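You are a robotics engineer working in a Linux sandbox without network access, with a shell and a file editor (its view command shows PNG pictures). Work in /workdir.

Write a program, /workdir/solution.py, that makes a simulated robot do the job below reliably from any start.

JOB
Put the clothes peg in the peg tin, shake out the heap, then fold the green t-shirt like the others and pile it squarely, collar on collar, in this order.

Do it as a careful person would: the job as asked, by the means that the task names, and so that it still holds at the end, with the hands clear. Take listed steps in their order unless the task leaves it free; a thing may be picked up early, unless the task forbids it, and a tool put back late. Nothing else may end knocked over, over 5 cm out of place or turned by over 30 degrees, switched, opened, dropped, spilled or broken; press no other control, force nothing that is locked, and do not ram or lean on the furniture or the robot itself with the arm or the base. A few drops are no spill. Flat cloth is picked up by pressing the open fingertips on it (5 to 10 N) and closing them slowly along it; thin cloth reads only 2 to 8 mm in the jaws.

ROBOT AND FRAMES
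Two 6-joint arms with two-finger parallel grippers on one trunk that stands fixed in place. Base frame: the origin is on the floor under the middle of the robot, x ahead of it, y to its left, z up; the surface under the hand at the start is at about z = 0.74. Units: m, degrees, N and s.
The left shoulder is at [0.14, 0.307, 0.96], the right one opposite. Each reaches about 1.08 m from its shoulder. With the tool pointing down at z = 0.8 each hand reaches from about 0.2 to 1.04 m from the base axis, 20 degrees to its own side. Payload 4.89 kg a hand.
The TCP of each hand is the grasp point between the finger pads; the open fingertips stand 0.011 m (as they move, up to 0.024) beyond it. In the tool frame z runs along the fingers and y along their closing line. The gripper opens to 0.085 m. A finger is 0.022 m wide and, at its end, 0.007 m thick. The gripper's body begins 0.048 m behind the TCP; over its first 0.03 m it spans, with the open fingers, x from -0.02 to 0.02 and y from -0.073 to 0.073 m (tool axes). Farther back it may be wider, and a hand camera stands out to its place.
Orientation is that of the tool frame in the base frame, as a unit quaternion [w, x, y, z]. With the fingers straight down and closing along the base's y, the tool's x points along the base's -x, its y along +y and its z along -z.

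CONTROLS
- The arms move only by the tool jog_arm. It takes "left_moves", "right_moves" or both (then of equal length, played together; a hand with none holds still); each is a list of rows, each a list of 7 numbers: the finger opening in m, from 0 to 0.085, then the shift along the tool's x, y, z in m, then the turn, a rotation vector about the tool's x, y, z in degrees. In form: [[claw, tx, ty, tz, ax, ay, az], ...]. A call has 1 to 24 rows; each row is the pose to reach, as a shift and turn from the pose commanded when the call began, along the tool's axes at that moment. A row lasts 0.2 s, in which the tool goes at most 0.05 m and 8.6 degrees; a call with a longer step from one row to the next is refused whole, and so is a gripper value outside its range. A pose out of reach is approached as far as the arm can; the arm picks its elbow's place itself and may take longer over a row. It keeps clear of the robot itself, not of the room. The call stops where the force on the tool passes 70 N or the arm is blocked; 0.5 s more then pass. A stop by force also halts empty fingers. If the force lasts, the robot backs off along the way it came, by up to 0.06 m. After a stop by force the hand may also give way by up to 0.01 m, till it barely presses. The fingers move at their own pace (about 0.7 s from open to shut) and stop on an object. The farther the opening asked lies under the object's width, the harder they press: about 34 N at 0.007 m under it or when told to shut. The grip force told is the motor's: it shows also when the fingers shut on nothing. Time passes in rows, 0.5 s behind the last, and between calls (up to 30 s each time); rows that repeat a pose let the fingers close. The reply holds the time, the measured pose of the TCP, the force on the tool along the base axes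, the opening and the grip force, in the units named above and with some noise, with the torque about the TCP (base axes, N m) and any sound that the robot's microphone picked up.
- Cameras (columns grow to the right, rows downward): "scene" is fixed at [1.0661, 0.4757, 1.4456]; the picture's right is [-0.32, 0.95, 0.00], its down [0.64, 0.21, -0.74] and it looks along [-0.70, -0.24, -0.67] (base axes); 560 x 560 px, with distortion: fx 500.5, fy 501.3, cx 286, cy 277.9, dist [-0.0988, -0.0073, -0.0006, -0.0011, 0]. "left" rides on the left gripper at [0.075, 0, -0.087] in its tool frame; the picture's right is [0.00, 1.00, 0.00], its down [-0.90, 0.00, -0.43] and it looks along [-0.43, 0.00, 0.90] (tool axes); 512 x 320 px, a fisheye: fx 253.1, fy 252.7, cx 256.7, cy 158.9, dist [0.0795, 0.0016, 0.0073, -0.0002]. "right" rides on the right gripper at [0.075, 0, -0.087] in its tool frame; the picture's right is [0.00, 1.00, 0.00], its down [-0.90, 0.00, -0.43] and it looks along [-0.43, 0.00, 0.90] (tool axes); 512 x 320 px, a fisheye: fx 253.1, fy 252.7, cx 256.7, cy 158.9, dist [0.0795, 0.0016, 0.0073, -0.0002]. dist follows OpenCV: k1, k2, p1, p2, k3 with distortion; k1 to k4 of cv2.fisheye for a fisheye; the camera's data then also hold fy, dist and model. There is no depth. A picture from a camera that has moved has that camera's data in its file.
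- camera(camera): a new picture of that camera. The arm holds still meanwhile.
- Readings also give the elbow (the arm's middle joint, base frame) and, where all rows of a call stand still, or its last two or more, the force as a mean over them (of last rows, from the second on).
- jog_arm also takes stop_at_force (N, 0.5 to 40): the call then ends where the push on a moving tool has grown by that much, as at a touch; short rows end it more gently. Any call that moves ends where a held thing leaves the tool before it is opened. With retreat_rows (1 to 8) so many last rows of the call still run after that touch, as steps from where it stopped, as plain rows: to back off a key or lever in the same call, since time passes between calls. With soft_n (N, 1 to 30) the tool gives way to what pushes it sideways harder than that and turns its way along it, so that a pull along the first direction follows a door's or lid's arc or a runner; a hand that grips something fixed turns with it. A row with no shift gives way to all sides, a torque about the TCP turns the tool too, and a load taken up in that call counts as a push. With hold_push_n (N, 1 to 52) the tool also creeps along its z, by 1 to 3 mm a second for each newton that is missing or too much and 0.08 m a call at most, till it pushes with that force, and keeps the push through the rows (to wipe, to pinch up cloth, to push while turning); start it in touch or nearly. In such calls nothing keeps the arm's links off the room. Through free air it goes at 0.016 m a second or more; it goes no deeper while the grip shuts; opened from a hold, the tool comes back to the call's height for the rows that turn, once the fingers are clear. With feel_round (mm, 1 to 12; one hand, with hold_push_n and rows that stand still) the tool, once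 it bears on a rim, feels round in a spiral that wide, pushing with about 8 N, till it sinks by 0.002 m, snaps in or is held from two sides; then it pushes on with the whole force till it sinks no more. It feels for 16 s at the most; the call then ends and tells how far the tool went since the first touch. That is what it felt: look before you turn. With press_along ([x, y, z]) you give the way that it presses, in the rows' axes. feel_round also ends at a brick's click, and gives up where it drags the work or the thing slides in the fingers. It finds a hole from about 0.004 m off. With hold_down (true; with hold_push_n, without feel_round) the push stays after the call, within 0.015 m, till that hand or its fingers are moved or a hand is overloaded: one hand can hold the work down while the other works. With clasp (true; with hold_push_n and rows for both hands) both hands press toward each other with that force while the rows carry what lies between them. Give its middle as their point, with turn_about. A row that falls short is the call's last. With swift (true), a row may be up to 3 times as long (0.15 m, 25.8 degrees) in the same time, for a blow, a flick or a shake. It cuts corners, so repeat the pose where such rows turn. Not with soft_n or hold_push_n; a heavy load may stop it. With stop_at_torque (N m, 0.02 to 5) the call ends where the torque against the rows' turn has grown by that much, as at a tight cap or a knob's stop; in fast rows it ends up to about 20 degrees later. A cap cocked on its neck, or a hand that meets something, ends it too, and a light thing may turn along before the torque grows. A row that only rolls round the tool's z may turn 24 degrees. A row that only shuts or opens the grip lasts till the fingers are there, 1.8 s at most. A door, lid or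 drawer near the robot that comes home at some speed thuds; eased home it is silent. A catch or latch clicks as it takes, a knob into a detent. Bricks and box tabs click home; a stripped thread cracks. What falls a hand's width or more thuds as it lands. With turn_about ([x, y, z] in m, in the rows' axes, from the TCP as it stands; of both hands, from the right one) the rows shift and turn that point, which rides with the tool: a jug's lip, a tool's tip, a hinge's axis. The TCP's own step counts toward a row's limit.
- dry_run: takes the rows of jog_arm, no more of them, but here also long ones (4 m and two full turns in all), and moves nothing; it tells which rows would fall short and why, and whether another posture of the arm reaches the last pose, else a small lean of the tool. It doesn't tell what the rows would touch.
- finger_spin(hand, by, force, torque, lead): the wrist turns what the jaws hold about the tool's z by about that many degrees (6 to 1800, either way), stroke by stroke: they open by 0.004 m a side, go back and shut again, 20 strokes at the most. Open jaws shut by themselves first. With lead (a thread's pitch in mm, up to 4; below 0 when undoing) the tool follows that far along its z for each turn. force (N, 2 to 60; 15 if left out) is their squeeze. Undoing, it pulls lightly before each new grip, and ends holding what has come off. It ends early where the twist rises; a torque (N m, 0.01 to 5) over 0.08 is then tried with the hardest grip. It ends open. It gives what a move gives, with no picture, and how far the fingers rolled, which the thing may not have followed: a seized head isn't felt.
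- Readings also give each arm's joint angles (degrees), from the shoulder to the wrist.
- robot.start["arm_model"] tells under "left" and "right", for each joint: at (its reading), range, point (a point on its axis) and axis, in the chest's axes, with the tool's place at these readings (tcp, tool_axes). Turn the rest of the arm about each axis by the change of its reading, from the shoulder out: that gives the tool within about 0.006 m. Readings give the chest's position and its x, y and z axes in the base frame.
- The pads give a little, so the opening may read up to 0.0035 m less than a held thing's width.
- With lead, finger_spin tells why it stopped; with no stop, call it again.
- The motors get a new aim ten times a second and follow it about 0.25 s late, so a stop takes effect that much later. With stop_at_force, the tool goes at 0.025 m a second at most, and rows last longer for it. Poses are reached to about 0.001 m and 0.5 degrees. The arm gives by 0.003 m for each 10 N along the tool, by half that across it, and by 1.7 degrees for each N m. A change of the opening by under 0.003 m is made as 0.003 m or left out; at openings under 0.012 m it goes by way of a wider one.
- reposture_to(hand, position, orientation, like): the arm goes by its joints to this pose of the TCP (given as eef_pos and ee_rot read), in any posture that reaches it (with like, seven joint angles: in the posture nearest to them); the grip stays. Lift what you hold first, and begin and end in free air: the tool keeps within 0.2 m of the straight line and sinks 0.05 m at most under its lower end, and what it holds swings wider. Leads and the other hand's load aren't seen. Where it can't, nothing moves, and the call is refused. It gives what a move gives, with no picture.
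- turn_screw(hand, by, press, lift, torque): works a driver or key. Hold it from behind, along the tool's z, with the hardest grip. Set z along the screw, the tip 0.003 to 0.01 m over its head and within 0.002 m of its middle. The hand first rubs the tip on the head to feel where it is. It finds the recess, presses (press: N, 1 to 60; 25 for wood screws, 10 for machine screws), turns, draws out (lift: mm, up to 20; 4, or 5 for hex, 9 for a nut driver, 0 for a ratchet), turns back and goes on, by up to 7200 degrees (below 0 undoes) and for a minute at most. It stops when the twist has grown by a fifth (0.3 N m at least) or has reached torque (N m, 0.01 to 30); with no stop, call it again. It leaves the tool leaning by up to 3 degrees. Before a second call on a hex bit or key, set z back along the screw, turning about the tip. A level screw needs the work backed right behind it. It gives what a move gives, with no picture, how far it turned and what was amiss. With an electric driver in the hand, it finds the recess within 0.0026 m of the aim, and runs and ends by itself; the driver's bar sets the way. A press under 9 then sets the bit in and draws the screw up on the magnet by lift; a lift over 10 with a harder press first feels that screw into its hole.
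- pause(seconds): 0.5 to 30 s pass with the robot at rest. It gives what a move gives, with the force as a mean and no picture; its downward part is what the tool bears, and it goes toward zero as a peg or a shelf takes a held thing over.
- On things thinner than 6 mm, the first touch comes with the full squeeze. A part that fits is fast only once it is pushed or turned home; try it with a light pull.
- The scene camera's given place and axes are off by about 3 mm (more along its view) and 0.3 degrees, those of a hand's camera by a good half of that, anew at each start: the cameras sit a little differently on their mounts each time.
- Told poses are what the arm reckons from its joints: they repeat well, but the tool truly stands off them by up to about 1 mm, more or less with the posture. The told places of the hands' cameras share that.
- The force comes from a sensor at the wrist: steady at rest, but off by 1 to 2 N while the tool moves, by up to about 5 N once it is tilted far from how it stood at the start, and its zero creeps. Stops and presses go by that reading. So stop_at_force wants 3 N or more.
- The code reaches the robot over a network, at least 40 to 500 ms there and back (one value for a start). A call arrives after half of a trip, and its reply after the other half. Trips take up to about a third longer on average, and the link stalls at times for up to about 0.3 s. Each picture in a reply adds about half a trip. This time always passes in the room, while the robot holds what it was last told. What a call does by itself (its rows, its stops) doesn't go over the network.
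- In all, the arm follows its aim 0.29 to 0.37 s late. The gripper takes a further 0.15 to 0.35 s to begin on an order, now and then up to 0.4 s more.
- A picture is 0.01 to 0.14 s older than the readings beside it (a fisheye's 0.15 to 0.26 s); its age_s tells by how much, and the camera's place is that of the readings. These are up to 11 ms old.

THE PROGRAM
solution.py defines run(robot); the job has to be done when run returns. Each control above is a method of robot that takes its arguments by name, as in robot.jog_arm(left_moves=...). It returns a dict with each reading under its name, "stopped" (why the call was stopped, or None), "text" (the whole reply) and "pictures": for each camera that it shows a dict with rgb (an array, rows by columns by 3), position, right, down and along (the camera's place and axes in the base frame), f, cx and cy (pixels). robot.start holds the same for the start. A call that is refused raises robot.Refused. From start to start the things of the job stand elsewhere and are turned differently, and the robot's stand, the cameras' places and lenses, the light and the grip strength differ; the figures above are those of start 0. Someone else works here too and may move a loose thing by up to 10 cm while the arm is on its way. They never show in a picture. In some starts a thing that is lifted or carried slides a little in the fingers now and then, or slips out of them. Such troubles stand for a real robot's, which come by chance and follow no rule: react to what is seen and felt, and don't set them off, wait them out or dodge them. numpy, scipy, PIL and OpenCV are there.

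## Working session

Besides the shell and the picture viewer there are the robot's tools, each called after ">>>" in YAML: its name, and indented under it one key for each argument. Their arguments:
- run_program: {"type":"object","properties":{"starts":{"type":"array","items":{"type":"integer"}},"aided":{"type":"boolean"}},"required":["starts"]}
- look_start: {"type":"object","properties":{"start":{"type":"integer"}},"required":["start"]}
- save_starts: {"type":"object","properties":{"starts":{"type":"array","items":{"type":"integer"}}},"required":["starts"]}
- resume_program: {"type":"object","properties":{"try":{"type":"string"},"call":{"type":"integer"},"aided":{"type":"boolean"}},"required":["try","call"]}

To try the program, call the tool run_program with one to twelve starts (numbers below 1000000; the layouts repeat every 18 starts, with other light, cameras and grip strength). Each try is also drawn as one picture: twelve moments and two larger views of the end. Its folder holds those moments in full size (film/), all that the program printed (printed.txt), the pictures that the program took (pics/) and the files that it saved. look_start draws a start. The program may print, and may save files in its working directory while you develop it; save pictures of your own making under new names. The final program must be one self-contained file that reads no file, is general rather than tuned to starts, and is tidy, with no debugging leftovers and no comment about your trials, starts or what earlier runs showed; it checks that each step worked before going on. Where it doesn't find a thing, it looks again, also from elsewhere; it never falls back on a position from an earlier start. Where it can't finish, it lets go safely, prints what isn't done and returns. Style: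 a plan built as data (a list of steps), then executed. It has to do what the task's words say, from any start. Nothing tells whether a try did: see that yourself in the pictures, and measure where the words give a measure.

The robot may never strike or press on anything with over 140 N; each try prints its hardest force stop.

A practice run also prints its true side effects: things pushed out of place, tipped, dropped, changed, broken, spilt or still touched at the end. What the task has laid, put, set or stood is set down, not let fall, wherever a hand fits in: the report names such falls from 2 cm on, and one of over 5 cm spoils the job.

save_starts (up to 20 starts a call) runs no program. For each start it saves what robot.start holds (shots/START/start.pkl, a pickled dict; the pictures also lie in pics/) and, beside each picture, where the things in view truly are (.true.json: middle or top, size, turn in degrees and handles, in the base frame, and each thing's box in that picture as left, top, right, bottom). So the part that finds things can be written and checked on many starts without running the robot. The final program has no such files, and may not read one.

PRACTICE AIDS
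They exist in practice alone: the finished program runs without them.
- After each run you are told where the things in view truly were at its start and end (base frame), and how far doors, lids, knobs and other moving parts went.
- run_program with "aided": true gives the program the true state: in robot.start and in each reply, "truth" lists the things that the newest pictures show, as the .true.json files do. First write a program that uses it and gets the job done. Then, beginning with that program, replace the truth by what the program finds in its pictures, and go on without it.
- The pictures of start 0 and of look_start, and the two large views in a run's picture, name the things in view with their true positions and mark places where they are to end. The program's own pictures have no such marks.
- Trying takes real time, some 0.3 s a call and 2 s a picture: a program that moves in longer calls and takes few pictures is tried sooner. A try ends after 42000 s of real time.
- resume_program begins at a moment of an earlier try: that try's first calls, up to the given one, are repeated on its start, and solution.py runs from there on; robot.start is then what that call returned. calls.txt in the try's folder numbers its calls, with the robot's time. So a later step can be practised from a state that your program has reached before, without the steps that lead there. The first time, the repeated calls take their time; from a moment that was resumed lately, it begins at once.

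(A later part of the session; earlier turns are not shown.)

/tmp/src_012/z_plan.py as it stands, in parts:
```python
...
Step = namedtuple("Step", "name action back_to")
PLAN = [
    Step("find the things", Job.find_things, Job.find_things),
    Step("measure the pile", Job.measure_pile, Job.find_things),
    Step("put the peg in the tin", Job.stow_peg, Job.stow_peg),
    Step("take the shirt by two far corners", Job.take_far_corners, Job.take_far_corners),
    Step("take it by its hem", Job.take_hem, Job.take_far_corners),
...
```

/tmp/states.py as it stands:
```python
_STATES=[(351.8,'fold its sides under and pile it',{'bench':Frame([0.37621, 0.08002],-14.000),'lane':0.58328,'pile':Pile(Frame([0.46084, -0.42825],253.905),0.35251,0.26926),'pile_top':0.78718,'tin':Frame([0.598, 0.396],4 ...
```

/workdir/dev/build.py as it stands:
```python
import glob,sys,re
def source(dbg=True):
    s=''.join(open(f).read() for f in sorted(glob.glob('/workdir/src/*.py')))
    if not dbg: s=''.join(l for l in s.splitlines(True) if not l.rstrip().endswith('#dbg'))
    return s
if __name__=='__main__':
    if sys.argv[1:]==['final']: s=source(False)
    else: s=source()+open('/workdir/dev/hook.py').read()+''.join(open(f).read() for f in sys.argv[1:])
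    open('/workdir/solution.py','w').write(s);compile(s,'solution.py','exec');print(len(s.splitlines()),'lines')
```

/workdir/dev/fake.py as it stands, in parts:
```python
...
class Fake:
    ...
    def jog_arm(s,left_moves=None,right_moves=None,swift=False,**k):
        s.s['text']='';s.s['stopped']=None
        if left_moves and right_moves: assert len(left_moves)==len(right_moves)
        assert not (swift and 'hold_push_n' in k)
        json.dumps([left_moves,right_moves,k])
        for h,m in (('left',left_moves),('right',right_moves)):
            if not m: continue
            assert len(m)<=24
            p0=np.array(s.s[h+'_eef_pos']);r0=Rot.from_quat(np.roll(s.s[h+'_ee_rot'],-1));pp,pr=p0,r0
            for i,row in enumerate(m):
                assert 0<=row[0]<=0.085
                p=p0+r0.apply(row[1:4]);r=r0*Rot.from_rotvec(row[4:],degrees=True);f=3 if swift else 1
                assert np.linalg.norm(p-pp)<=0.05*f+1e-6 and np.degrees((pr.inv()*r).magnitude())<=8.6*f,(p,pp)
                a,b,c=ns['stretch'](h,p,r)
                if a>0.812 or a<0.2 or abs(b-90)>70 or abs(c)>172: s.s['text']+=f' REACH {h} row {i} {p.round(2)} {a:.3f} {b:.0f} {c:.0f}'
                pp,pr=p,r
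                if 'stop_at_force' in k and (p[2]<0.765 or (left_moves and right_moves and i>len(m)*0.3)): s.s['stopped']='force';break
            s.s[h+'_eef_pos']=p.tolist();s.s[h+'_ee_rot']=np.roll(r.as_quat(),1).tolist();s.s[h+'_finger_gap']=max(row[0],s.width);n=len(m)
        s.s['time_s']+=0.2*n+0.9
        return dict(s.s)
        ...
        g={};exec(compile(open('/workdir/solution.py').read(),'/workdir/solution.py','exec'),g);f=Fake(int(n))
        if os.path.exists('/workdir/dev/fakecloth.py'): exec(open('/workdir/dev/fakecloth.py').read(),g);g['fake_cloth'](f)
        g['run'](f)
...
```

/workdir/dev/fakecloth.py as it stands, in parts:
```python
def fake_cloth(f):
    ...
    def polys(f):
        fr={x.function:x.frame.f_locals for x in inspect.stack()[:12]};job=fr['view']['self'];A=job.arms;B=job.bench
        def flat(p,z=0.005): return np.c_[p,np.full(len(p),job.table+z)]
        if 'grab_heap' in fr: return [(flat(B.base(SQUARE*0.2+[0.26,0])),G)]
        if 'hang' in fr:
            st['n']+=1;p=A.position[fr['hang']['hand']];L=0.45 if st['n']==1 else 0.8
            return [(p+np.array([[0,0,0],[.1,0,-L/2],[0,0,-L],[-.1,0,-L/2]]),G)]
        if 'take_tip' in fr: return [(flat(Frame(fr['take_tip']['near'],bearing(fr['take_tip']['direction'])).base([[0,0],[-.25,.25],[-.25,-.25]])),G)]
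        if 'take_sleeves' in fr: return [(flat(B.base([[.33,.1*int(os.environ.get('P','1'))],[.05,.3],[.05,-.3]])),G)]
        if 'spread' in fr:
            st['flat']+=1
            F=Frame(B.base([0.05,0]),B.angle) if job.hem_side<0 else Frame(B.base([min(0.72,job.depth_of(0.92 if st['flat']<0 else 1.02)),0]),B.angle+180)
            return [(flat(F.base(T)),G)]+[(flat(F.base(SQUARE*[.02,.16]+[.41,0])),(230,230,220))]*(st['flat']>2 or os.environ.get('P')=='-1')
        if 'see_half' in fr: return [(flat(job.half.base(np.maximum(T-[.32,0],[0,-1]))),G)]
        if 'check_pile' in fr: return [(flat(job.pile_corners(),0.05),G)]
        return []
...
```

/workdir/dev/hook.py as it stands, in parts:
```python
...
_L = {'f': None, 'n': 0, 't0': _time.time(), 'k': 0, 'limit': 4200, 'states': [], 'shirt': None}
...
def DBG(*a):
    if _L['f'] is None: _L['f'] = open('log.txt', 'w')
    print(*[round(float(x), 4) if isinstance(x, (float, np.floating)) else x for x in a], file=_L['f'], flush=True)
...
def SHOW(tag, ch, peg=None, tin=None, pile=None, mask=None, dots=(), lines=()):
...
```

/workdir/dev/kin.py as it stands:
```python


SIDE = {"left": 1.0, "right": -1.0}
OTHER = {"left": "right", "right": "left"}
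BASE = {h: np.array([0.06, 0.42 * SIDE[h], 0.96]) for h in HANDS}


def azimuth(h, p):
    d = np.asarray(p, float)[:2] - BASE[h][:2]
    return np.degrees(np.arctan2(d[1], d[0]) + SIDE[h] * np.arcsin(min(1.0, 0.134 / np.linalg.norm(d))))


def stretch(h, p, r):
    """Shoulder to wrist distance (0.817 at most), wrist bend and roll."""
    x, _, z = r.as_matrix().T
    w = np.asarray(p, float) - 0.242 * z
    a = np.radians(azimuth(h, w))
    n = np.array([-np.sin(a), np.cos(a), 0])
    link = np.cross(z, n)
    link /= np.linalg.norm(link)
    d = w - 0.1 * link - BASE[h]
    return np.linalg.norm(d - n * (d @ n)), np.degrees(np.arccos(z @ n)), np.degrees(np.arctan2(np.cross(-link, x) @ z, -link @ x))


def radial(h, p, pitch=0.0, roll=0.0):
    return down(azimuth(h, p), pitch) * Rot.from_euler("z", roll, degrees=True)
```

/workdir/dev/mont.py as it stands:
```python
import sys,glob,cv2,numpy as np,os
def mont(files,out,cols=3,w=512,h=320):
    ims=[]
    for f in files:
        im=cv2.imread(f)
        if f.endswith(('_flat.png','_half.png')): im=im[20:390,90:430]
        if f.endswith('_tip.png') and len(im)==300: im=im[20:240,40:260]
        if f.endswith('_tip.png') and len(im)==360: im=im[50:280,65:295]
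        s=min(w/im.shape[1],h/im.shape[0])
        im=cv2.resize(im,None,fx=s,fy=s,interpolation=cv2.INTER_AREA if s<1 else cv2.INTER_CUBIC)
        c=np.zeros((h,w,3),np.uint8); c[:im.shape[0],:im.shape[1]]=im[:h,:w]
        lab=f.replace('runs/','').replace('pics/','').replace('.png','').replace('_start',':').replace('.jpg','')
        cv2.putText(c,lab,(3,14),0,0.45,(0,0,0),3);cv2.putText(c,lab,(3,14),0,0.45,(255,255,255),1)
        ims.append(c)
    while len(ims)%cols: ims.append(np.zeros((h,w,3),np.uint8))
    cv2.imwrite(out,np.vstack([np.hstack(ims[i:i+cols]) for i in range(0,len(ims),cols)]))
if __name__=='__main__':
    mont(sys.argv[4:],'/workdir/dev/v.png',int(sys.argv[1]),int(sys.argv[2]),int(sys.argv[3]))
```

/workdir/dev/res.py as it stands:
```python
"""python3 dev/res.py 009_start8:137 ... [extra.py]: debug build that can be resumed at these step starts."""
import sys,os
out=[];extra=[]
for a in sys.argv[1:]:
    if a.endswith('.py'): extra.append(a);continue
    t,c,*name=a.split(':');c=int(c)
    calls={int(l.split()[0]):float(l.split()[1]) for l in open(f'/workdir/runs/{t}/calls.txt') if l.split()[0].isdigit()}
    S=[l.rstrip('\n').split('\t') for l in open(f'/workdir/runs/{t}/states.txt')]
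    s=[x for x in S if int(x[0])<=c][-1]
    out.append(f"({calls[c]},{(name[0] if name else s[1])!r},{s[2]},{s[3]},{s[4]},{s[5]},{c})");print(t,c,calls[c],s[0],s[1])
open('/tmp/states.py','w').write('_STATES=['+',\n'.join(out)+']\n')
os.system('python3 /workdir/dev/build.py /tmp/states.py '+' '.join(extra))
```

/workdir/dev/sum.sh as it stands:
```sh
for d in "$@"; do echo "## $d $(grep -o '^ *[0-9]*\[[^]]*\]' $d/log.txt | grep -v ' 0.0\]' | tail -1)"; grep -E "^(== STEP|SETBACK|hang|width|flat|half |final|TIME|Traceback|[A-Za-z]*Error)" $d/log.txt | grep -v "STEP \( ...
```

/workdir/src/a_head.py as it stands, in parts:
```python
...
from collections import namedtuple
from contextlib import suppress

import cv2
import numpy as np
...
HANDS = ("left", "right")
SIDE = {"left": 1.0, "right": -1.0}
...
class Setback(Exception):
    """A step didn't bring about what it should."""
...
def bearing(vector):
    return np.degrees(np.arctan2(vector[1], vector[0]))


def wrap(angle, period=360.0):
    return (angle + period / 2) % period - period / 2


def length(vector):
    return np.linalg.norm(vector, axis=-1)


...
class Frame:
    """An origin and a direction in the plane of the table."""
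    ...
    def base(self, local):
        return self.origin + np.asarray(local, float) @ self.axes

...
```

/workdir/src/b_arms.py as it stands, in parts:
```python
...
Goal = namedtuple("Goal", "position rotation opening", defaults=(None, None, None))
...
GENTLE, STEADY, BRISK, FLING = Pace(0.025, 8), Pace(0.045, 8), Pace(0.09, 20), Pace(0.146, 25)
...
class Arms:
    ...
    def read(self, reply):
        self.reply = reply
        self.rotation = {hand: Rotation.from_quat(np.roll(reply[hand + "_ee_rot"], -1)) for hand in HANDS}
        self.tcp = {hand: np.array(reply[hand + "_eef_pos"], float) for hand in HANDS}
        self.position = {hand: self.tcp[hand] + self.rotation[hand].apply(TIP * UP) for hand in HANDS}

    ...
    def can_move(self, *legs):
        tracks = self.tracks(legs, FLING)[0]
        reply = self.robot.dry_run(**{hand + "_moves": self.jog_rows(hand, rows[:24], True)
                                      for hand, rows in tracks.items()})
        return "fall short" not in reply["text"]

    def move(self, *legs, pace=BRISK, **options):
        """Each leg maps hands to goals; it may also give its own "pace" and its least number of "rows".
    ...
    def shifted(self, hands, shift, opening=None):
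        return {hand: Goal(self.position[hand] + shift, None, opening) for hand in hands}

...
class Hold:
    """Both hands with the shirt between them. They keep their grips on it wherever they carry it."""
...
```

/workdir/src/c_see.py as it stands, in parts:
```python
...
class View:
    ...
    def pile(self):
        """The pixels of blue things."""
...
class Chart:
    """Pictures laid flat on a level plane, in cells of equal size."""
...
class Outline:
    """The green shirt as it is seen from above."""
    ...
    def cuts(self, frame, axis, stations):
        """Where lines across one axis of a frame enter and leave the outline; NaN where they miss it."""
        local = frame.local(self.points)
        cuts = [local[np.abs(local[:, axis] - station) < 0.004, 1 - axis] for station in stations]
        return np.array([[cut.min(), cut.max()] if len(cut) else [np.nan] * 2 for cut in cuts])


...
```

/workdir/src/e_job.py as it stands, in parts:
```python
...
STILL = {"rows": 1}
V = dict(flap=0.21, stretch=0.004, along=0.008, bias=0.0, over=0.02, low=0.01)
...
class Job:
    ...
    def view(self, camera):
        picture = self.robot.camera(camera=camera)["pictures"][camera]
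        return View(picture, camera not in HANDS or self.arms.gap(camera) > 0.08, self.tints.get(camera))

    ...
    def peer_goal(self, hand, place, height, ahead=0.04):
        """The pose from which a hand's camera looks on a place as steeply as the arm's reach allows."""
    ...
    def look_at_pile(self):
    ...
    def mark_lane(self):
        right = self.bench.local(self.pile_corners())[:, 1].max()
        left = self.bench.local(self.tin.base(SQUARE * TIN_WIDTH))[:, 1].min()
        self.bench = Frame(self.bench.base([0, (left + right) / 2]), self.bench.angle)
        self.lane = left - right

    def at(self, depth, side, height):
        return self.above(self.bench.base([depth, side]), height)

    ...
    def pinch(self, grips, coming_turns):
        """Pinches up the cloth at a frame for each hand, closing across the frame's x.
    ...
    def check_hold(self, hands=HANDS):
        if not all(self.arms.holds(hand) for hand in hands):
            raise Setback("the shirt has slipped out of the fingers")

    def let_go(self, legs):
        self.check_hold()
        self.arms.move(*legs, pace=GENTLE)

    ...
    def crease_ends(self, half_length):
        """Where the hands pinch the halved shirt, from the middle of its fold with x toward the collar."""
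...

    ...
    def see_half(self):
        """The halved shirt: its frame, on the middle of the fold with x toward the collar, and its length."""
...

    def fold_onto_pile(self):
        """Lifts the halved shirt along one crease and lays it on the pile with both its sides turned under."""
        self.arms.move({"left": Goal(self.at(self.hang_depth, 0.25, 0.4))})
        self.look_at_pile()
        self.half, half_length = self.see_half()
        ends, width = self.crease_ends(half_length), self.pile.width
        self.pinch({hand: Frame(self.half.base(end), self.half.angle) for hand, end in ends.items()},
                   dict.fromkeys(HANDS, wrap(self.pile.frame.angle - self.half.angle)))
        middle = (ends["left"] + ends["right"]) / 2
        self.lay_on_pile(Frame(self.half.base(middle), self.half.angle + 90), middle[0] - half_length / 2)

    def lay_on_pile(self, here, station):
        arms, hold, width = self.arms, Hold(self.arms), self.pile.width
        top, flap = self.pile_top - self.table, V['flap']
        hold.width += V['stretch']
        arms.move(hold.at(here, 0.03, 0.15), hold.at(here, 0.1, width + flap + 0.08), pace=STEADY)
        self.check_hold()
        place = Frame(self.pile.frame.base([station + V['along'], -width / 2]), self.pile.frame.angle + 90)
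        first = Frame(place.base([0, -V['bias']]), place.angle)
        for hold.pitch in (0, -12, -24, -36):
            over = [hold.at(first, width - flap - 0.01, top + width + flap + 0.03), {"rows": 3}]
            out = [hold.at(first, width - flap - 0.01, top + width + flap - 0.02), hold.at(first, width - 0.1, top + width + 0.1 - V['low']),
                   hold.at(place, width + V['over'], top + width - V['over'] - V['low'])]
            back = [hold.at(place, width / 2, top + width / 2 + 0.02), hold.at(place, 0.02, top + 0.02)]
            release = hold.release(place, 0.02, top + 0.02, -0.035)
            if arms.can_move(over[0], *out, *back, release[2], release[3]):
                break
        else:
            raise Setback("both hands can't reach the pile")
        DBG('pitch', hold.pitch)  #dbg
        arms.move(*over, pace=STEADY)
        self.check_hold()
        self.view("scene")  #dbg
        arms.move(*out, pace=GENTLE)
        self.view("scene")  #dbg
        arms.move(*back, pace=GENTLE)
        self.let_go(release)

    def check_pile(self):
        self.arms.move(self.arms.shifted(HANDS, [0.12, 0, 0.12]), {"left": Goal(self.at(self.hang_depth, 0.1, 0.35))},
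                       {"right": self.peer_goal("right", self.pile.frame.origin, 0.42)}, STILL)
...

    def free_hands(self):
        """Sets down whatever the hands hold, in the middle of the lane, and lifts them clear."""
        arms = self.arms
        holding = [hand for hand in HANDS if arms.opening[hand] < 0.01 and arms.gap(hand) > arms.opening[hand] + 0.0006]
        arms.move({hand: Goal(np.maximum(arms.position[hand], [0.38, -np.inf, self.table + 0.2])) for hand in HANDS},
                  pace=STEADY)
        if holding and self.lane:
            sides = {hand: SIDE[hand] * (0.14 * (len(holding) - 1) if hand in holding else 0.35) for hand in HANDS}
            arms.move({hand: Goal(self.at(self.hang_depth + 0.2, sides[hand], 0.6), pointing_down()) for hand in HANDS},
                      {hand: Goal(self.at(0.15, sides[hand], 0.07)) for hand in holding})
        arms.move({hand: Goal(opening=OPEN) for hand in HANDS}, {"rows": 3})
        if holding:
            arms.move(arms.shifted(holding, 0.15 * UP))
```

```bash
cd /workdir && python3 - <<'E'
p='src/e_job.py';s=open(p).read()
a=s.index('    def fold_onto_pile(self');b=s.index('    def free_hands(self')
s=s[:a]+'''    def fold_onto_pile(self):
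        """Lifts the halved shirt along one crease and lays it on the pile with both its sides turned under."""
        self.arms.move({"left": Goal(self.at(self.hang_depth, 0.25, 0.4))})
        self.look_at_pile()
        self.half, half_length = self.see_half()
        ends = self.crease_ends(half_length)
        self.pinch({hand: Frame(self.half.base(end), self.half.angle) for hand, end in ends.items()},
                   dict.fromkeys(HANDS, wrap(self.pile.frame.angle - self.half.angle)))
        middle = (ends["left"] + ends["right"]) / 2
        self.lay_on_pile(Frame(self.half.base(middle), self.half.angle + 90), middle[0] - half_length / 2 + V['along'], 0, V['bias'], 0)

    def lay_on_pile(self, here, station, inset, bias, wider):
        arms, hold, width = self.arms, Hold(self.arms), self.pile.width + wider
        top, flap = self.pile_top - self.table, V['flap']
        hold.width += V['stretch']
        arms.move(hold.at(here, 0.03, 0.15), hold.at(here, 0.1, width + flap + 0.08), pace=STEADY)
        self.check_hold()
        for short, hold.pitch in product(np.arange(0, 0.3, 0.04), (0, -12, -24, -36)):
            place = Frame(self.pile.frame.base([station - short, -self.pile.width / 2]), self.pile.frame.angle + 90)
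            first = Frame(place.base([0, -bias]), place.angle)
            over = [hold.at(first, width - flap - 0.01, top + width + flap + 0.03), {"rows": 3}]
            out = [hold.at(first, width - flap - 0.01, top + width + flap - 0.02), hold.at(first, width - 0.1, top + width + 0.1 - V['low']),
                   hold.at(first, width + V['over'], top + width - V['over'] - V['low'])]
            back = [hold.at(place, width / 2, top + width / 2 + 0.02), hold.at(place, 0.02 + inset, top + 0.02)]
            release = hold.release(place, 0.02 + inset, top + 0.02, -0.035)
            if arms.can_move(over[0], *out, *back, release[2], release[3]):
                break
        else:
            raise Setback("both hands can't reach the pile")
        DBG('lay', short, hold.pitch, station, inset, bias, wider)  #dbg
        arms.move(*over, pace=STEADY)
        self.check_hold()
        self.view("scene")  #dbg
        arms.move(*out, pace=GENTLE)
        self.view("scene")  #dbg
        arms.move(*back, pace=GENTLE)
        self.let_go(release)

    def see_piled(self):
        self.arms.move(self.arms.shifted(HANDS, [0.12, 0, 0.12]), {"left": Goal(self.at(self.hang_depth, 0.1, 0.35))},
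                       {"right": self.peer_goal("right", self.pile.frame.origin, 0.42)}, STILL)
        outline = Outline(Chart([self.view("right")], self.pile_top + 0.008, self.pile.frame.origin, 0.45, 0.002))
        SHOW('final', outline.chart, mask=outline.mask, pile=self.pile)  #dbg
        local = self.pile.frame.local(outline.points)  #dbg
        DBG('final', local.min(0), local.max(0), self.pile.length / 2, self.pile.width / 2, _L['shirt'] and _L['shirt']['top_z'] - self.pile_top)  #dbg
        return outline

    def slide(self, grip, shift):
        """Pinches the folded shirt through all its layers and draws it along."""
        arms = self.arms
        self.pinch({"right": grip}, {"right": 0})
        start = arms.position["right"][:2]
        arms.move({"right": Goal(np.r_[start, self.pile_top + 0.018])}, {"right": Goal(np.r_[start + shift, self.pile_top + 0.018])},
                  {"right": Goal(np.r_[start + shift, self.pile_top + 0.006])}, {"right": Goal(opening=0.06)}, {"rows": 3},
                  {"right": Goal(np.r_[start + shift, self.pile_top + 0.1])}, pace=GENTLE)

    def check_pile(self):
        frame, size = self.pile.frame, np.array([self.pile.length, self.pile.width])
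        bias, wider = V['bias'], 0
        for attempt in range(3):
            outline = self.see_piled()
            local = frame.local(outline.points)
            offset = (local.min(0) + local.max(0)) / 2
            if length(offset) > 0.03:
                self.slide(Frame(frame.base(offset + [0.06, 0]), frame.angle), -offset @ frame.axes)
                continue
            stations = np.linspace(-0.13, 0.1, 12)
            near, far = outline.cuts(frame, 0, stations).T
            edge = np.poly1d(np.polyfit(stations, near, 1))
            fold = outline.cuts(frame, 1, np.median(near) + np.linspace(0.025, 0.22, 12))[:, 0]
            DBG('edges', near, far, fold)  #dbg
            ends = {"left": fold[0] + 0.03, "right": local[:, 0].max() - 0.075}
            grips = {hand: Frame(frame.base([x, edge(x) + 0.015]), frame.angle) for hand, x in ends.items()}
            self.pinch(grips, dict.fromkeys(HANDS, 0))
            here = Frame((grips["left"].origin + grips["right"].origin) / 2, bearing(grips["left"].origin - grips["right"].origin) - 90)
            bias += fold[0] - fold[6:].min()
            wider += size[1] / 2 - np.median(far)
            self.lay_on_pile(here, -0.022, 0.015, bias, wider)
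        self.see_piled()

'''+s[b:]
open(p,'w').write(s)
p='src/a_head.py';s=open(p).read()
s=s.replace("from contextlib import suppress\n","from contextlib import suppress\nfrom itertools import product\n");open(p,'w').write(s)
p='dev/fakecloth.py';s=open(p).read()
a=s.index("        if 'take_tip' in fr");b=s.index("        if 'spread' in fr")
s=s[:a]+'''        if 'trail' in fr:
            st['t']=st.get('t',0)+1;far=fr['trail']['far']
            if st['t']>2: return [(flat(Frame(B.base([far,0]),B.angle+170).base(np.minimum(T,[.4,1]))),G)]
            return [(flat(B.base([[far,.2*SIDE[fr['trail']['hand']]],[.05,.3],[.05,-.3]])),G)]
        if 'see_trailed' in fr: return [(flat(Frame(fr['see_trailed']['near'],B.angle+90*SIDE[fr['see_trailed']['hand']]).base([[0,0],[-.25,.25],[-.25,-.25]])),G)]
'''+s[b:]
open(p,'w').write(s)
p='dev/mont.py';s=open(p).read()
s=s.replace("        s=min(","        if f.endswith('_tip.png') and len(im)==320: im=im[60:240,70:250]\n        if f.endswith('_trail.png'): im=im[:240,20:300]\n        if f.endswith('_final.png') and len(im)==450: im=im[110:340,95:375]\n        s=min(",1);open(p,'w').write(s)
E
cat > dev/nopeg.py <<'E'

def _nopeg(job):
    job.arms.table = job.pile_top - 0.038; job.mark_lane()
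PLAN[2] = Step("put the peg in the tin", _nopeg, _nopeg)
_L['limit'] = 5000
E
sed -i 's/|hang|width|flat|half |final|/|hang|hem|width|flat|half |lay|final|/' dev/sum.sh
python3 dev/build.py dev/nopeg.py && time python3 dev/fake.py 0 3 14 1; grep -h "^3[0-9]\|^[4-9][0-9]" runs/012_*/states.txt | awk -F'\t' '{match($3,/pile_top.:[0-9.]*/); print substr($3,RSTART+10,7)-$4}' | sort -u | tr '\n' ' '
```

```text
1357 lines
Setback in 'take it by its hem': the hands don't find the hem
Setback in 'take it by its hem': the hands don't find the hem
Setback in 'take it by its hem': the hands don't find the hem
Setback in 'take it by its hem': the hands don't find the hem
Setback in 'take it by its hem': the hands don't find the hem
Setback in 'take it by its hem': the hands don't find the hem
Setback in 'take it by its hem': the hands don't find the hem
Setback in 'take it by its hem': the hands don't find the hem
Setback in 'take it by its hem': the hands don't find the hem
Not done: take it by its hem; shake it out and spread it; fold it in half; fold its sides under and pile it; see that it lies squarely
# 0
SETBACK the hands don't find the hem
SETBACK the hands don't find the hem
SETBACK the hands don't find the hem
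SETBACK the hands don't find the hem
SETBACK the hands don't find the hem
SETBACK the hands don't find the hem
SETBACK the hands don't find the hem
SETBACK the hands don't find the hem
SETBACK the hands don't find the hem
Setback in 'take it by its hem': the hands don't find the hem
Setback in 'take it by its hem': the hands don't find the hem
Setback in 'take it by its hem': the hands don't find the hem
Setback in 'take it by its hem': the hands don't find the hem
Setback in 'take it by its hem': the hands don't find the hem
Setback in 'take it by its hem': the hands don't find the hem
Setback in 'take it by its hem': the hands don't find the hem
Setback in 'take it by its hem': the hands don't find the hem
Setback in 'take it by its hem': the hands don't find the hem
Not done: take it by its hem; shake it out and spread it; fold it in half; fold its sides under and pile it; see that it lies squarely
# 3
 17[   2| 21.9] REACH right row 0 [0.69 0.15 1.63] 0.814 90 -46 REACH right row 1 [0.69 0.17 1.64] 0.833 90 -45 REACH right ro
SETBACK the hands don't find the hem
104[   3|263.5] REACH right row 0 [0.69 0.15 1.63] 0.814 90 -46 REACH right row 1 [0.69 0.17 1.64] 0.833 90 -45 REACH right ro
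SETBACK the hands don't find the hem
191[   4|505.1] REACH right row 0 [0.69 0.15 1.63] 0.814 90 -46 REACH right row 1 [0.69 0.17 1.64] 0.833 90 -45 REACH right ro
SETBACK the hands don't find the hem
278[   5|746.7] REACH right row 0 [0.69 0.15 1.63] 0.814 90 -46 REACH right row 1 [0.69 0.17 1.64] 0.833 90 -45 REACH right ro
SETBACK the hands don't find the hem
365[   6|988.3] REACH right row 0 [0.69 0.15 1.63] 0.814 90 -46 REACH right row 1 [0.69 0.17 1.64] 0.833 90 -45 REACH right ro
SETBACK the hands don't find the hem
452[   6|1229.9]REACH right row 0 [0.69 0.15 1.63] 0.814 90 -46 REACH right row 1 [0.69 0.17 1.64] 0.833 90 -45 REACH right ro
SETBACK the hands don't find the hem
539[   7|1471.5]REACH right row 0 [0.69 0.15 1.63] 0.814 90 -46 REACH right row 1 [0.69 0.17 1.64] 0.833 90 -45 REACH right ro
SETBACK the hands don't find the hem
626[   8|1713.1]REACH right row 0 [0.69 0.15 1.63] 0.814 90 -46 REACH right row 1 [0.69 0.17 1.64] 0.833 90 -45 REACH right ro
SETBACK the hands don't find the hem
713[   9|1954.7]REACH right row 0 [0.69 0.15 1.63] 0.814 90 -46 REACH right row 1 [0.69 0.17 1.64] 0.833 90 -45 REACH right ro
SETBACK the hands don't find the hem
Setback in 'take it by its hem': the hands don't find the hem
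Setback in 'take it by its hem': the hands don't find the hem
Setback in 'take it by its hem': the hands don't find the hem
Setback in 'take it by its hem': the hands don't find the hem
Setback in 'take it by its hem': the hands don't find the hem
Setback in 'take it by its hem': the hands don't find the hem
Setback in 'take it by its hem': the hands don't find the hem
Setback in 'take it by its hem': the hands don't find the hem
Setback in 'take it by its hem': the hands don't find the hem
Not done: take it by its hem; shake it out and spread it; fold it in half; fold its sides under and pile it; see that it lies squarely
# 14
 25[   2| 38.7] REACH left row 2 [ 0.49 -0.31  1.66] 0.831 90 33 REACH left row 3 [ 0.49 -0.32  1.68] 0.855 90 32 REACH left r
SETBACK the hands don't find the hem
112[   3|282.5] REACH left row 2 [ 0.49 -0.31  1.66] 0.831 90 33 REACH left row 3 [ 0.49 -0.32  1.68] 0.855 90 32 REACH left r
SETBACK the hands don't find the hem
199[   4|526.3] REACH left row 2 [ 0.49 -0.31  1.66] 0.831 90 33 REACH left row 3 [ 0.49 -0.32  1.68] 0.855 90 32 REACH left r
SETBACK the hands don't find the hem
286[   5|770.1] REACH left row 2 [ 0.49 -0.31  1.66] 0.831 90 33 REACH left row 3 [ 0.49 -0.32  1.68] 0.855 90 32 REACH left r
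SETBACK the hands don't find the hem
373[   6|1013.9]REACH left row 2 [ 0.49 -0.31  1.66] 0.831 90 33 REACH left row 3 [ 0.49 -0.32  1.68] 0.855 90 32 REACH left r
SETBACK the hands don't find the hem
460[   7|1257.7]REACH left row 2 [ 0.49 -0.31  1.66] 0.831 90 33 REACH left row 3 [ 0.49 -0.32  1.68] 0.855 90 32 REACH left r
SETBACK the hands don't find the hem
547[   8|1501.5]REACH left row 2 [ 0.49 -0.31  1.66] 0.831 90 33 REACH left row 3 [ 0.49 -0.32  1.68] 0.855 90 32 REACH left r
SETBACK the hands don't find the hem
634[   9|1745.3]REACH left row 2 [ 0.49 -0.31  1.66] 0.831 90 33 REACH left row 3 [ 0.49 -0.32  1.68] 0.855 90 32 REACH left r
SETBACK the hands don't find the hem
721[  10|1989.1]REACH left row 2 [ 0.49 -0.31  1.66] 0.831 90 33 REACH left row 3 [ 0.49 -0.32  1.68] 0.855 90 32 REACH left r
SETBACK the hands don't find the hem
Setback in 'take it by its hem': the hands don't find the hem
Setback in 'take it by its hem': the hands don't find the hem
Setback in 'take it by its hem': the hands don't find the hem
Setback in 'take it by its hem': the hands don't find the hem
Setback in 'take it by its hem': the hands don't find the hem
Setback in 'take it by its hem': the hands don't find the hem
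Setback in 'take it by its hem': the hands don't find the hem
Setback in 'take it by its hem': the hands don't find the hem
Setback in 'take it by its hem': the hands don't find the hem
Not done: take it by its hem; shake it out and spread it; fold it in half; fold its sides under and pile it; see that it lies squarely
# 1
SETBACK the hands don't find the hem
SETBACK the hands don't find the hem
SETBACK the hands don't find the hem
SETBACK the hands don't find the hem
SETBACK the hands don't find the hem
SETBACK the hands don't find the hem
SETBACK the hands don't find the hem
SETBACK the hands don't find the hem
SETBACK the hands don't find the hem
0.03452 0.03712 0.03808 0.03939 0.03955 0.03978 
real	0m42.637s
user	0m43.469s
sys	0m0.831s
```

```bash
cd /workdir && grep -E "^(hem|width|trail)" /tmp/fk_0.txt | head -12; sed -i "s/(left_moves and right_moves and i>len(m)\*0.3)/(left_moves and right_moves and np.linalg.norm(p-p0)>0.04)/" dev/fake.py; python3 dev/fake.py 0 | tail -5;  grep -E "^(hem|width|trail)" /tmp/fk_0.txt | head -12
```

```text
hem? 0.1812 0.0405
trail left 0.48 [ 0.335 -0.016]
width 0.5074
hem? 0.1816 0.0395
trail right 0.6112 [ 0.334 -0.02 ]
width 0.5074
hem? 0.1812 0.0405
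trail left 0.6112 [ 0.335 -0.016]
width 0.5074
hem? 0.1816 0.0395
trail right 0.6112 [ 0.334 -0.02 ]
width 0.5074
SETBACK the hands don't find the hem
SETBACK the hands don't find the hem
SETBACK the hands don't find the hem
SETBACK the hands don't find the hem
SETBACK the hands don't find the hem
hem? 0.1812 0.0405
trail left 0.48 [ 0.335 -0.016]
width 0.4468
hem? 0.1816 0.0395
trail right 0.65 [ 0.334 -0.02 ]
width 0.4468
hem? 0.1812 0.0405
trail left 0.65 [ 0.335 -0.016]
width 0.4468
hem? 0.1816 0.0395
trail right 0.65 [ 0.334 -0.02 ]
width 0.4468
```

```bash
cd /workdir && python3 dev/build.py && python3 dev/fake.py 0 3 14 1 | uniq | cut -c1-150 | head -50;  grep -E "^(hem|width|trail|lay|final|edges)" /tmp/fk_0.txt | head -18 | cut -c1-200
```

```text
1352 lines
Done: the peg is in its tin and the green t-shirt lies folded on the pile.
# 0
 86[   4|197.0] REACH right row 5 [0.98 0.07 0.78] 0.812 90 -125
Done: the peg is in its tin and the green t-shirt lies folded on the pile.
# 3
 86[   3|196.0] REACH right row 4 [ 1.01 -0.01  0.78] 0.816 90 -113 REACH right row 5 [1.03 0.01 0.78] 0.829 90 -113 REACH rig
Done: the peg is in its tin and the green t-shirt lies folded on the pile.
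# 14
 97[   4|217.1] REACH left row 14 [ 0.41 -0.57  1.29] 0.827 90 22 REACH left row 15 [ 0.38 -0.6   1.29] 0.846 90 16 REACH left
 99[   4|221.4] REACH left row 0 [ 0.38 -0.6   1.27] 0.842 90 16 REACH left row 1 [ 0.38 -0.6   1.26] 0.837 90 16 REACH left r
101[   4|225.1] REACH left row 0 [ 0.6  -0.57  1.01] 0.853 90 26 REACH left row 1 [ 0.57 -0.57  1.  ] 0.846 90 25 REACH left r
102[   4|228.4] REACH left row 0 [ 0.36 -0.61  0.82] 0.827 90 14 REACH left row 1 [ 0.36 -0.61  0.82] 0.827 90 14 REACH left r
103[   4|232.3] REACH left row 0 [ 0.42 -0.6   1.  ] 0.813 90 17 REACH left row 1 [ 0.48 -0.6   1.06] 0.838 90 20
105[   4|235.4] REACH left row 9 [ 0.36 -0.61  0.83] 0.824 90 14 REACH left row 10 [ 0.36 -0.61  0.81] 0.837 90 14
106[   4|238.3] REACH left row 0 [ 0.36 -0.61  0.81] 0.837 90 14 REACH left row 1 [ 0.36 -0.61  0.81] 0.837 90 14 REACH left r
107[   4|241.8] REACH left row 0 [ 0.36 -0.61  0.84] 0.820 90 15 REACH left row 7 [ 0.42 -0.59  1.1 ] 0.814 90 17 REACH left r
109[   4|243.7] REACH left row 0 [ 0.42 -0.59  1.29] 0.855 90 17 REACH left row 1 [ 0.38 -0.6   1.29] 0.848 90 16 REACH left r
111[   4|248.0] REACH left row 0 [ 0.38 -0.6   1.27] 0.843 90 16 REACH left row 1 [ 0.38 -0.6   1.25] 0.839 90 16 REACH left r
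113[   4|251.7] REACH left row 0 [ 0.6  -0.57  1.01] 0.855 90 26 REACH left row 1 [ 0.57 -0.57  1.  ] 0.848 90 25 REACH left r
114[   4|255.0] REACH left row 0 [ 0.38 -0.61  0.82] 0.831 90 15 REACH left row 1 [ 0.38 -0.61  0.82] 0.831 90 15 REACH left r
115[   4|258.7] REACH left row 0 [ 0.43 -0.6   1.  ] 0.818 90 18 REACH left row 1 [ 0.49 -0.6   1.06] 0.844 90 21
117[   4|261.8] REACH left row 9 [ 0.36 -0.61  0.83] 0.824 90 14 REACH left row 10 [ 0.36 -0.61  0.81] 0.837 90 14
118[   4|264.7] REACH left row 0 [ 0.36 -0.61  0.81] 0.837 90 14 REACH left row 1 [ 0.36 -0.61  0.81] 0.837 90 14 REACH left r
119[   4|268.2] REACH left row 0 [ 0.36 -0.61  0.84] 0.820 90 15 REACH left row 7 [ 0.42 -0.59  1.1 ] 0.814 90 17 REACH left r
121[   4|270.1] REACH left row 0 [ 0.42 -0.59  1.29] 0.855 90 17 REACH left row 1 [ 0.38 -0.6   1.29] 0.848 90 16 REACH left r
123[   4|274.4] REACH left row 0 [ 0.38 -0.6   1.27] 0.843 90 16 REACH left row 1 [ 0.38 -0.6   1.25] 0.839 90 16 REACH left r
125[   4|278.1] REACH left row 0 [ 0.59 -0.57  1.01] 0.855 90 26 REACH left row 1 [ 0.57 -0.57  1.  ] 0.847 90 25 REACH left r
126[   4|281.4] REACH left row 0 [ 0.38 -0.61  0.82] 0.831 90 15 REACH left row 1 [ 0.38 -0.61  0.82] 0.831 90 15 REACH left r
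127[   4|285.1] REACH left row 0 [ 0.43 -0.6   1.  ] 0.818 90 18 REACH left row 1 [ 0.49 -0.6   1.06] 0.844 90 21
129[   4|288.2] REACH left row 9 [ 0.36 -0.61  0.83] 0.824 90 14 REACH left row 10 [ 0.36 -0.61  0.81] 0.837 90 14
130[   4|291.1] REACH left row 0 [ 0.36 -0.61  0.81] 0.837 90 14 REACH left row 1 [ 0.36 -0.61  0.81] 0.837 90 14 REACH left r
131[   4|294.6] REACH left row 0 [ 0.36 -0.61  0.84] 0.820 90 15 REACH left row 7 [ 0.42 -0.59  1.1 ] 0.814 90 17 REACH left r
133[   4|296.5] REACH left row 0 [ 0.41 -0.59  1.29] 0.854 90 17 REACH left row 1 [ 0.38 -0.6   1.29] 0.847 90 16 REACH left r
135[   4|300.8] REACH left row 0 [ 0.38 -0.6   1.27] 0.842 90 16 REACH left row 1 [ 0.38 -0.6   1.25] 0.838 90 16 REACH left r
137[   4|304.5] REACH left row 0 [ 0.59 -0.57  1.01] 0.854 90 26 REACH left row 1 [ 0.57 -0.57  1.  ] 0.847 90 25 REACH left r
138[   4|307.8] REACH left row 0 [ 0.38 -0.61  0.82] 0.831 90 15 REACH left row 1 [ 0.38 -0.61  0.82] 0.831 90 15 REACH left r
139[   4|311.5] REACH left row 0 [ 0.43 -0.6   1.  ] 0.818 90 18 REACH left row 1 [ 0.49 -0.6   1.06] 0.844 90 21
Done: the peg is in its tin and the green t-shirt lies folded on the pile.
# 1

hem? 0.2547 0.067
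trail right 0.48 [ 0.473 -0.191]
width 0.4467
hem? 0.2559 0.0767
trail left 0.65 [0.47 0.19]
width 0.4467
hem? 0.4735 0.0067
trail right 0.65 [0.517 0.219] [ 0.441 -0.212]
width 0.4467
width 0.4421
lay 0.0 0 -0.017 0 0.0 0
final [-0.179 -0.137] [0.179 0.137] 0.1763 0.1345 None
edges [-0.136 -0.136 -0.136 -0.136 -0.136 -0.136 -0.136 -0.135 -0.135 -0.136 -0.136 -0.135] [0.135 0.136 0.136 0.136 0.136 0.136 0.137 0.135 0.135 0.135 0.135 0.135] [-0.178 -0.177 -0.179 -0.177 -0.17
lay 0.0 0 -0.022 0.015 0.0007 -0.001
final [-0.179 -0.137] [0.179 0.137] 0.1763 0.1345 None
edges [-0.136 -0.136 -0.136 -0.136 -0.136 -0.136 -0.136 -0.135 -0.135 -0.136 -0.136 -0.135] [0.135 0.136 0.136 0.136 0.136 0.136 0.137 0.135 0.135 0.135 0.135 0.135] [-0.178 -0.177 -0.179 -0.177 -0.17
lay 0.0 0 -0.022 0.015 0.0013 -0.002
final [-0.179 -0.137] [0.179 0.137] 0.1763 0.1345 None
```

```bash
cd /workdir && python3 dev/res.py 010_start7:95 dev/nopeg.py
```

```text
1358 lines
010_start7 95 202.8 95 fold its sides under and pile it
```

>>> run_program:
  starts: [0,2,4,9,12,14]
  aided: true

```text
start 0: the program ran to its end; ended at 352 s after 129 calls; force stops 0; side effects: work tee is still touched; picture: runs/013_start0/film.png
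truly, at the start (base frame, m): clothes peg middle [0.515, 0.351, 0.746], turned -100.0 degrees; peg tin top [0.633, 0.462, 0.744], turned -83.0 degrees; green work t-shirt middle [0.624, 0.057, 0.795], its own corners (two of the hem, then the upper outer ends) [[0.548, 0.106, 0.742], [0.584, 0.081, 0.742], [0.543, 0.027, 0.758], [0.54, 0.044, 0.741]], the middle of its top edge [0.641, 0.046, 0.837], 10% lying open; peg tin middle [0.633, 0.462, 0.76], turned -83.0 degrees
truly, at the end (base frame, m): clothes peg middle [0.486, 0.374, 0.746], turned -139.0 degrees; peg tin top [0.633, 0.462, 0.744], turned -83.0 degrees; green work t-shirt middle [0.632, 0.103, 0.76], its own corners (two of the hem, then the upper outer ends) [[0.811, 0.169, 0.746], [0.522, 0.309, 0.82], [0.927, 0.207, 0.742], [0.452, -0.089, 0.838]], the middle of its top edge [0.737, -0.116, 0.743], 47% lying open; peg tin middle [0.633, 0.462, 0.76], turned -83.0 degrees; folded blue t-shirt middle [0.492, -0.382, 0.77], turned 173.0 degrees; folded red t-shirt middle [0.491, -0.389, 0.749], turned 172.0 degrees
Setback in 'shake it out and spread it': the shirt doesn't come to lie open

start 2: the program ran to its end; ended at 359 s after 128 calls; force stops 0; side effects: work tee is still touched; picture: runs/013_start2/film.png
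truly, at the start (base frame, m): clothes peg middle [0.394, 0.279, 0.756], turned -5.0 degrees; peg tin top [0.42, 0.455, 0.754], turned 54.0 degrees; green work t-shirt middle [0.579, 0.074, 0.79], its own corners (two of the hem, then the upper outer ends) [[0.69, 0.08, 0.752], [0.568, 0.046, 0.751], [0.671, 0.174, 0.753], [0.658, 0.007, 0.751]], the middle of its top edge [0.462, 0.106, 0.753], 12% lying open; peg tin middle [0.42, 0.455, 0.77], turned 54.0 degrees; grey work shorts middle [0.819, 0.56, 0.79], its own corners (two of the hem, then the upper outer ends) [[0.779, 0.506, 0.756], [0.881, 0.467, 0.756], [0.881, 0.656, 0.756], [0.755, 0.587, 0.756]], the middle of its top edge [0.734, 0.649, 0.756], 20% lying open; small laundry basket middle [0.821, 0.56, 0.795], turned -90.0 degrees
truly, at the end (base frame, m): clothes peg middle [0.328, 0.269, 0.756], turned -82.0 degrees; peg tin top [0.42, 0.455, 0.754], turned 54.0 degrees; green work t-shirt middle [0.5, -0.359, 0.804], its own corners (two of the hem, then the upper outer ends) [[0.498, -0.486, 0.8], [0.477, -0.472, 0.793], [0.541, -0.43, 0.798], [0.466, -0.379, 0.791]], the middle of its top edge [0.558, -0.556, 0.791], 27% lying open; folded blue t-shirt middle [0.516, -0.369, 0.779], turned -176.0 degrees; folded red t-shirt middle [0.517, -0.376, 0.759], turned -177.0 degrees

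start 4: the program ran to its end; ended at 329 s after 104 calls; force stops 0; side effects: work tee is still touched; picture: runs/013_start4/film.png
truly, at the start (base frame, m): clothes peg middle [0.506, 0.237, 0.75], turned -85.0 degrees; peg tin top [0.491, 0.382, 0.748], turned -84.0 degrees; green work t-shirt middle [0.609, 0.02, 0.784], its own corners (two of the hem, then the upper outer ends) [[0.498, 0.025, 0.746], [0.623, 0.047, 0.745], [0.507, -0.07, 0.747], [0.537, 0.095, 0.745]], the middle of its top edge [0.722, -0.024, 0.747], 12% lying open; peg tin middle [0.491, 0.382, 0.764], turned -84.0 degrees; folded blue t-shirt middle [0.518, -0.422, 0.773], turned 179.0 degrees; folded red t-shirt middle [0.518, -0.429, 0.753], turned 177.0 degrees
truly, at the end (base frame, m): clothes peg middle [0.571, 0.04, 0.75], turned 5.0 degrees; peg tin top [0.491, 0.382, 0.748], turned -84.0 degrees; green work t-shirt middle [0.527, 0.061, 1.339], its own corners (two of the hem, then the upper outer ends) [[0.623, 0.089, 0.976], [0.536, 0.025, 1.089], [0.516, -0.015, 1.434], [0.516, 0.137, 1.181]], the middle of its top edge [0.569, 0.094, 1.525], 7% lying open; peg tin middle [0.491, 0.382, 0.764], turned -84.0 degrees; grey work shorts middle [0.911, 0.466, 0.784], its own corners (two of the hem, then the upper outer ends) [[0.866, 0.416, 0.751], [0.963, 0.368, 0.75], [0.982, 0.556, 0.751], [0.849, 0.5, 0.75]], the middle of its top edge [0.835, 0.563, 0.75], 20% lying open; small laundry basket middle [0.913, 0.466, 0.789], turned -96.0 degrees
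Setback in 'take it by its hem': the hands don't find the hem

start 9: the program ran to its end; ended at 343 s after 140 calls; force stops 0; side effects: work tee is still touched; picture: runs/013_start9/film.png
truly, at the start (base frame, m): clothes peg middle [0.35, 0.38, 0.746], turned 14.0 degrees; peg tin top [0.33, 0.531, 0.744], turned -71.0 degrees; green work t-shirt middle [0.5, 0.137, 0.78], its own corners (two of the hem, then the upper outer ends) [[0.61, 0.149, 0.742], [0.49, 0.109, 0.741], [0.587, 0.242, 0.743], [0.582, 0.075, 0.741]], the middle of its top edge [0.381, 0.163, 0.743], 12% lying open; peg tin middle [0.33, 0.531, 0.76], turned -71.0 degrees; folded blue t-shirt middle [0.458, -0.333, 0.769], turned -178.0 degrees
truly, at the end (base frame, m): peg tin top [0.33, 0.531, 0.744], turned -71.0 degrees; green work t-shirt middle [0.474, 0.174, 0.751], its own corners (two of the hem, then the upper outer ends) [[0.705, 0.42, 0.743], [0.694, -0.012, 0.74], [0.364, -0.143, 0.754], [0.338, 0.463, 0.746]], the middle of its top edge [0.43, 0.179, 0.746], 56% lying open; grey work shorts middle [0.714, 0.635, 0.779], its own corners (two of the hem, then the upper outer ends) [[0.677, 0.579, 0.746], [0.78, 0.546, 0.746], [0.77, 0.735, 0.746], [0.648, 0.659, 0.746]], the middle of its top edge [0.624, 0.719, 0.746], 20% lying open; small laundry basket middle [0.716, 0.635, 0.785], turned -87.0 degrees; peg tin middle [0.33, 0.531, 0.76], turned -71.0 degrees; small laundry basket middle [0.79, -0.403, 0.785], turned -91.0 degrees; folded blue t-shirt middle [0.458, -0.333, 0.769], turned -178.0 degrees; folded red t-shirt middle [0.452, -0.341, 0.749], turned -180.0 degrees
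Setback in 'shake it out and spread it': the shirt doesn't come to lie open

start 12: the program ran to its end; ended at 352 s after 150 calls; force stops 0; side effects: none; picture: runs/013_start12/film.png
truly, at the start (base frame, m): clothes peg middle [0.319, 0.279, 0.742], turned 45.0 degrees; peg tin top [0.408, 0.429, 0.74], turned -96.0 degrees; green work t-shirt middle [0.552, 0.063, 0.791], its own corners (two of the hem, then the upper outer ends) [[0.462, 0.077, 0.738], [0.505, 0.069, 0.738], [0.489, 0.003, 0.754], [0.48, 0.018, 0.737]], the middle of its top edge [0.571, 0.06, 0.833], 10% lying open; peg tin middle [0.408, 0.429, 0.756], turned -96.0 degrees; grey work shorts middle [0.695, 0.583, 0.776], its own corners (two of the hem, then the upper outer ends) [[0.668, 0.522, 0.743], [0.776, 0.507, 0.743], [0.734, 0.691, 0.743], [0.626, 0.595, 0.743]], the middle of its top edge [0.593, 0.651, 0.743], 20% lying open; small laundry basket middle [0.697, 0.584, 0.781], turned -77.0 degrees
truly, at the end (base frame, m): clothes peg middle [0.511, 0.311, 0.742], turned 40.0 degrees; peg tin top [0.408, 0.429, 0.74], turned -96.0 degrees; green work t-shirt middle [0.598, -0.372, 0.789], its own corners (two of the hem, then the upper outer ends) [[0.649, -0.525, 0.78], [0.609, -0.537, 0.777], [0.692, -0.377, 0.792], [0.564, -0.418, 0.776]], the middle of its top edge [0.628, -0.53, 0.794], 26% lying open; folded blue t-shirt middle [0.594, -0.393, 0.766], turned -164.0 degrees; folded red t-shirt middle [0.595, -0.4, 0.745], turned -166.0 degrees

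start 14: the program ran to its end; ended at 313 s after 112 calls; force stops 0; side effects: work tee is still touched; picture: runs/013_start14/film.png
truly, at the start (base frame, m): clothes peg middle [0.33, -0.065, 0.744], turned -134.0 degrees; peg tin top [0.316, 0.079, 0.742], turned -84.0 degrees; green work t-shirt middle [0.507, -0.274, 0.792], its own corners (two of the hem, then the upper outer ends) [[0.419, -0.251, 0.74], [0.461, -0.263, 0.739], [0.438, -0.327, 0.756], [0.43, -0.312, 0.739]], the middle of its top edge [0.526, -0.279, 0.834], 10% lying open; grey work shorts middle [0.702, 0.229, 0.778], its own corners (two of the hem, then the upper outer ends) [[0.669, 0.171, 0.744], [0.774, 0.145, 0.744], [0.751, 0.332, 0.744], [0.634, 0.248, 0.744]], the middle of its top edge [0.607, 0.307, 0.744], 20% lying open; small laundry basket middle [0.704, 0.229, 0.783], turned -83.0 degrees; peg tin middle [0.316, 0.079, 0.758], turned -84.0 degrees
truly, at the end (base frame, m): peg tin top [0.316, 0.079, 0.742], turned -84.0 degrees; green work t-shirt middle [0.434, -0.332, 0.771], its own corners (two of the hem, then the upper outer ends) [[0.329, -0.039, 0.842], [0.561, 0.007, 0.74], [0.608, -0.492, 0.886], [0.38, -0.514, 0.753]], the middle of its top edge [0.394, -0.587, 0.753], 48% lying open; peg tin middle [0.316, 0.079, 0.758], turned -84.0 degrees; folded blue t-shirt middle [0.508, -0.761, 0.767], turned -171.0 degrees; folded red t-shirt middle [0.506, -0.768, 0.747], turned -173.0 degrees; small laundry basket middle [0.844, -0.785, 0.783], turned -83.0 degrees
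Setback in 'take it by its hem': a move was cut short: the arm can't get there
```

```bash
cd /workdir; bash dev/sum.sh runs/013_*
```

```text
## runs/013_start0 129[5057|351.4]
[take the 11;hang 0.445;hang 0.63;[take it b 30;hem? 0.328 0.048;width 0.683;hem? 0.456 0.015;width 0.443;[shake it 53;flat 0.745 0.74 False B(0.457,-0.028,0.613,0.022);width 0.431;flat 0.743 0.74 False B(0.464,-0.060,0.604,0.014);width 0.438;flat 0.806 0.8 True B(0.440,-0.035,0.615,0.029);width 0.393;flat 0.844 0.78 True B(0.420,-0.047,0.680,0.021);width 0.387;flat 0.762 0.76 True B(0.401,-0.033,0.680,0.023);SETBACK the shirt doesn't come to lie open;[take the 106;hang 0.46;hang 0.72;[take it b 127;TIME UP;
## runs/013_start12 150[5033|351.6]
[take the 11;hang 0.49;hang 0.75;[take it b 30;hem? 0.252 0.074;width 0.573;hem? 0.446 0.023;width 0.425;[shake it 53;flat 0.822 0.84 False B(0.446,-0.006,0.633,0.006);width 0.429;flat 0.776 0.79 False B(0.442,0.022,0.627,0.019);width 0.428;flat 0.814 0.82 True B(0.440,0.074,0.680,0.021);width 0.407;flat 0.891 0.87 True B(0.456,-0.026,0.680,0.012);[fold it i 92;half place -1 0.039 [0.51 0.04] 40.0 [12 10 25 1] [0.031 0.034 0.041 0.06 ];[fold its 98;half 0.345 [-0.244 0.233] -0.006 -0.013 0.007;lay 0.0 0 -0.017 0 0.0 0;[see that 114;final [-0.179 -0.141] [0.176 0.125] 0.175 0.134 0.054;lay 0.0 0 -0.022 0.015 0.006 0.010;final [-0.179 -0.128] [0.176 0.148] 0.175 0.134 0.051;lay 0.0 0 -0.022 0.015 0.012 -0.001;final [-0.179 -0.124] [0.18 0.136] 0.175 0.134 0.052;lay 0.0 0 -0.022 0.015 0.014 -0.002;TIME UP;
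## runs/013_start14 112[5015|312.9]
[take the 11;hang 0.475;hang 0.63;[take it b 30;hem? 0.473 0.069;width 0.430;hem? 0.379 0.041;width 0.722;hem? 0.328 0.051;width 0.539;hem? 0.095 0.073;width 0.705;hem? 0.172 0.081;SETBACK the arm can't get there;[take the 75;hang 0.45;hang 0.75;[take it b 96;hem? 0.358 0.030;width 0.577;hem? 0.509 0.048;TIME UP;
## runs/013_start2 128[5057|359.2]
[take the 11;hang 0.355;hang 0.765;[take it b 30;hem? 0.334 0.050;width 0.600;hem? 0.446 0.044;width 0.703;hem? 0.333 0.056;width 0.556;hem? 0.211 0.081;width 0.623;hem? 0.422 0.028;width 0.410;[shake it 80;flat 0.717 0.73 True B(0.420,-0.059,0.609,0.015);width 0.423;flat 0.774 0.78 True B(0.440,-0.014,0.625,0.015);width 0.451;flat 0.815 0.83 True B(0.445,0.002,0.646,0.017);[fold it i 107;half place 1 0.029 [0.27 0.04] -40.0 [12 16 10 1] [0.022 0.026 0.034 0.047];[fold its 113;half 0.382 [-0.226 0.228] 0.008 -0.022 0.006;lay 0.0 0 -0.017 0 0.0 0;TIME UP;
## runs/013_start4 104[5053|329.3]
[take the 11;hang 0.365;hang 0.725;[take it b 30;hem? 0.334 0.053;width 0.573;hem? 0.443 0.039;width 0.749;hem? 0.327 0.055;width 0.531;hem? 0.071 0.066;width 0.626;hem? 0.451 0.036;width 0.727;hem? 0.338 0.062;width 0.547;hem? 0.233 0.078;width 0.663;SETBACK the hands don't find the hem;[take the 97;TIME UP;
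## runs/013_start9 140[5045|343.4]
[take the 11;hang 0.37;hang 0.725;[take it b 30;hem? 0.319 0.047;width 0.579;hem? 0.403 0.046;width 0.518;hem? 0.413 0.026;width 0.402;[shake it 62;flat 0.730 0.74 True B(0.388,-0.089,0.624,0.016);width 0.371;flat 0.702 0.71 True B(0.386,-0.157,0.680,0.018);width 0.390;flat 0.697 0.71 True B(0.383,-0.138,0.680,0.009);width 0.396;flat 0.714 0.73 True B(0.387,-0.139,0.680,0.011);SETBACK the shirt doesn't come to lie open;[take the 103;hang 0.41;hang 0.74;[take it b 124;hem? 0.333 0.057;width 0.693;hem? 0.454 0.023;TIME UP;
```

```bash
cd /workdir && python3 dev/mont.py 7 228 196 $(ls runs/013_start*/s*_trail.png)
```

```text
(no output)
```

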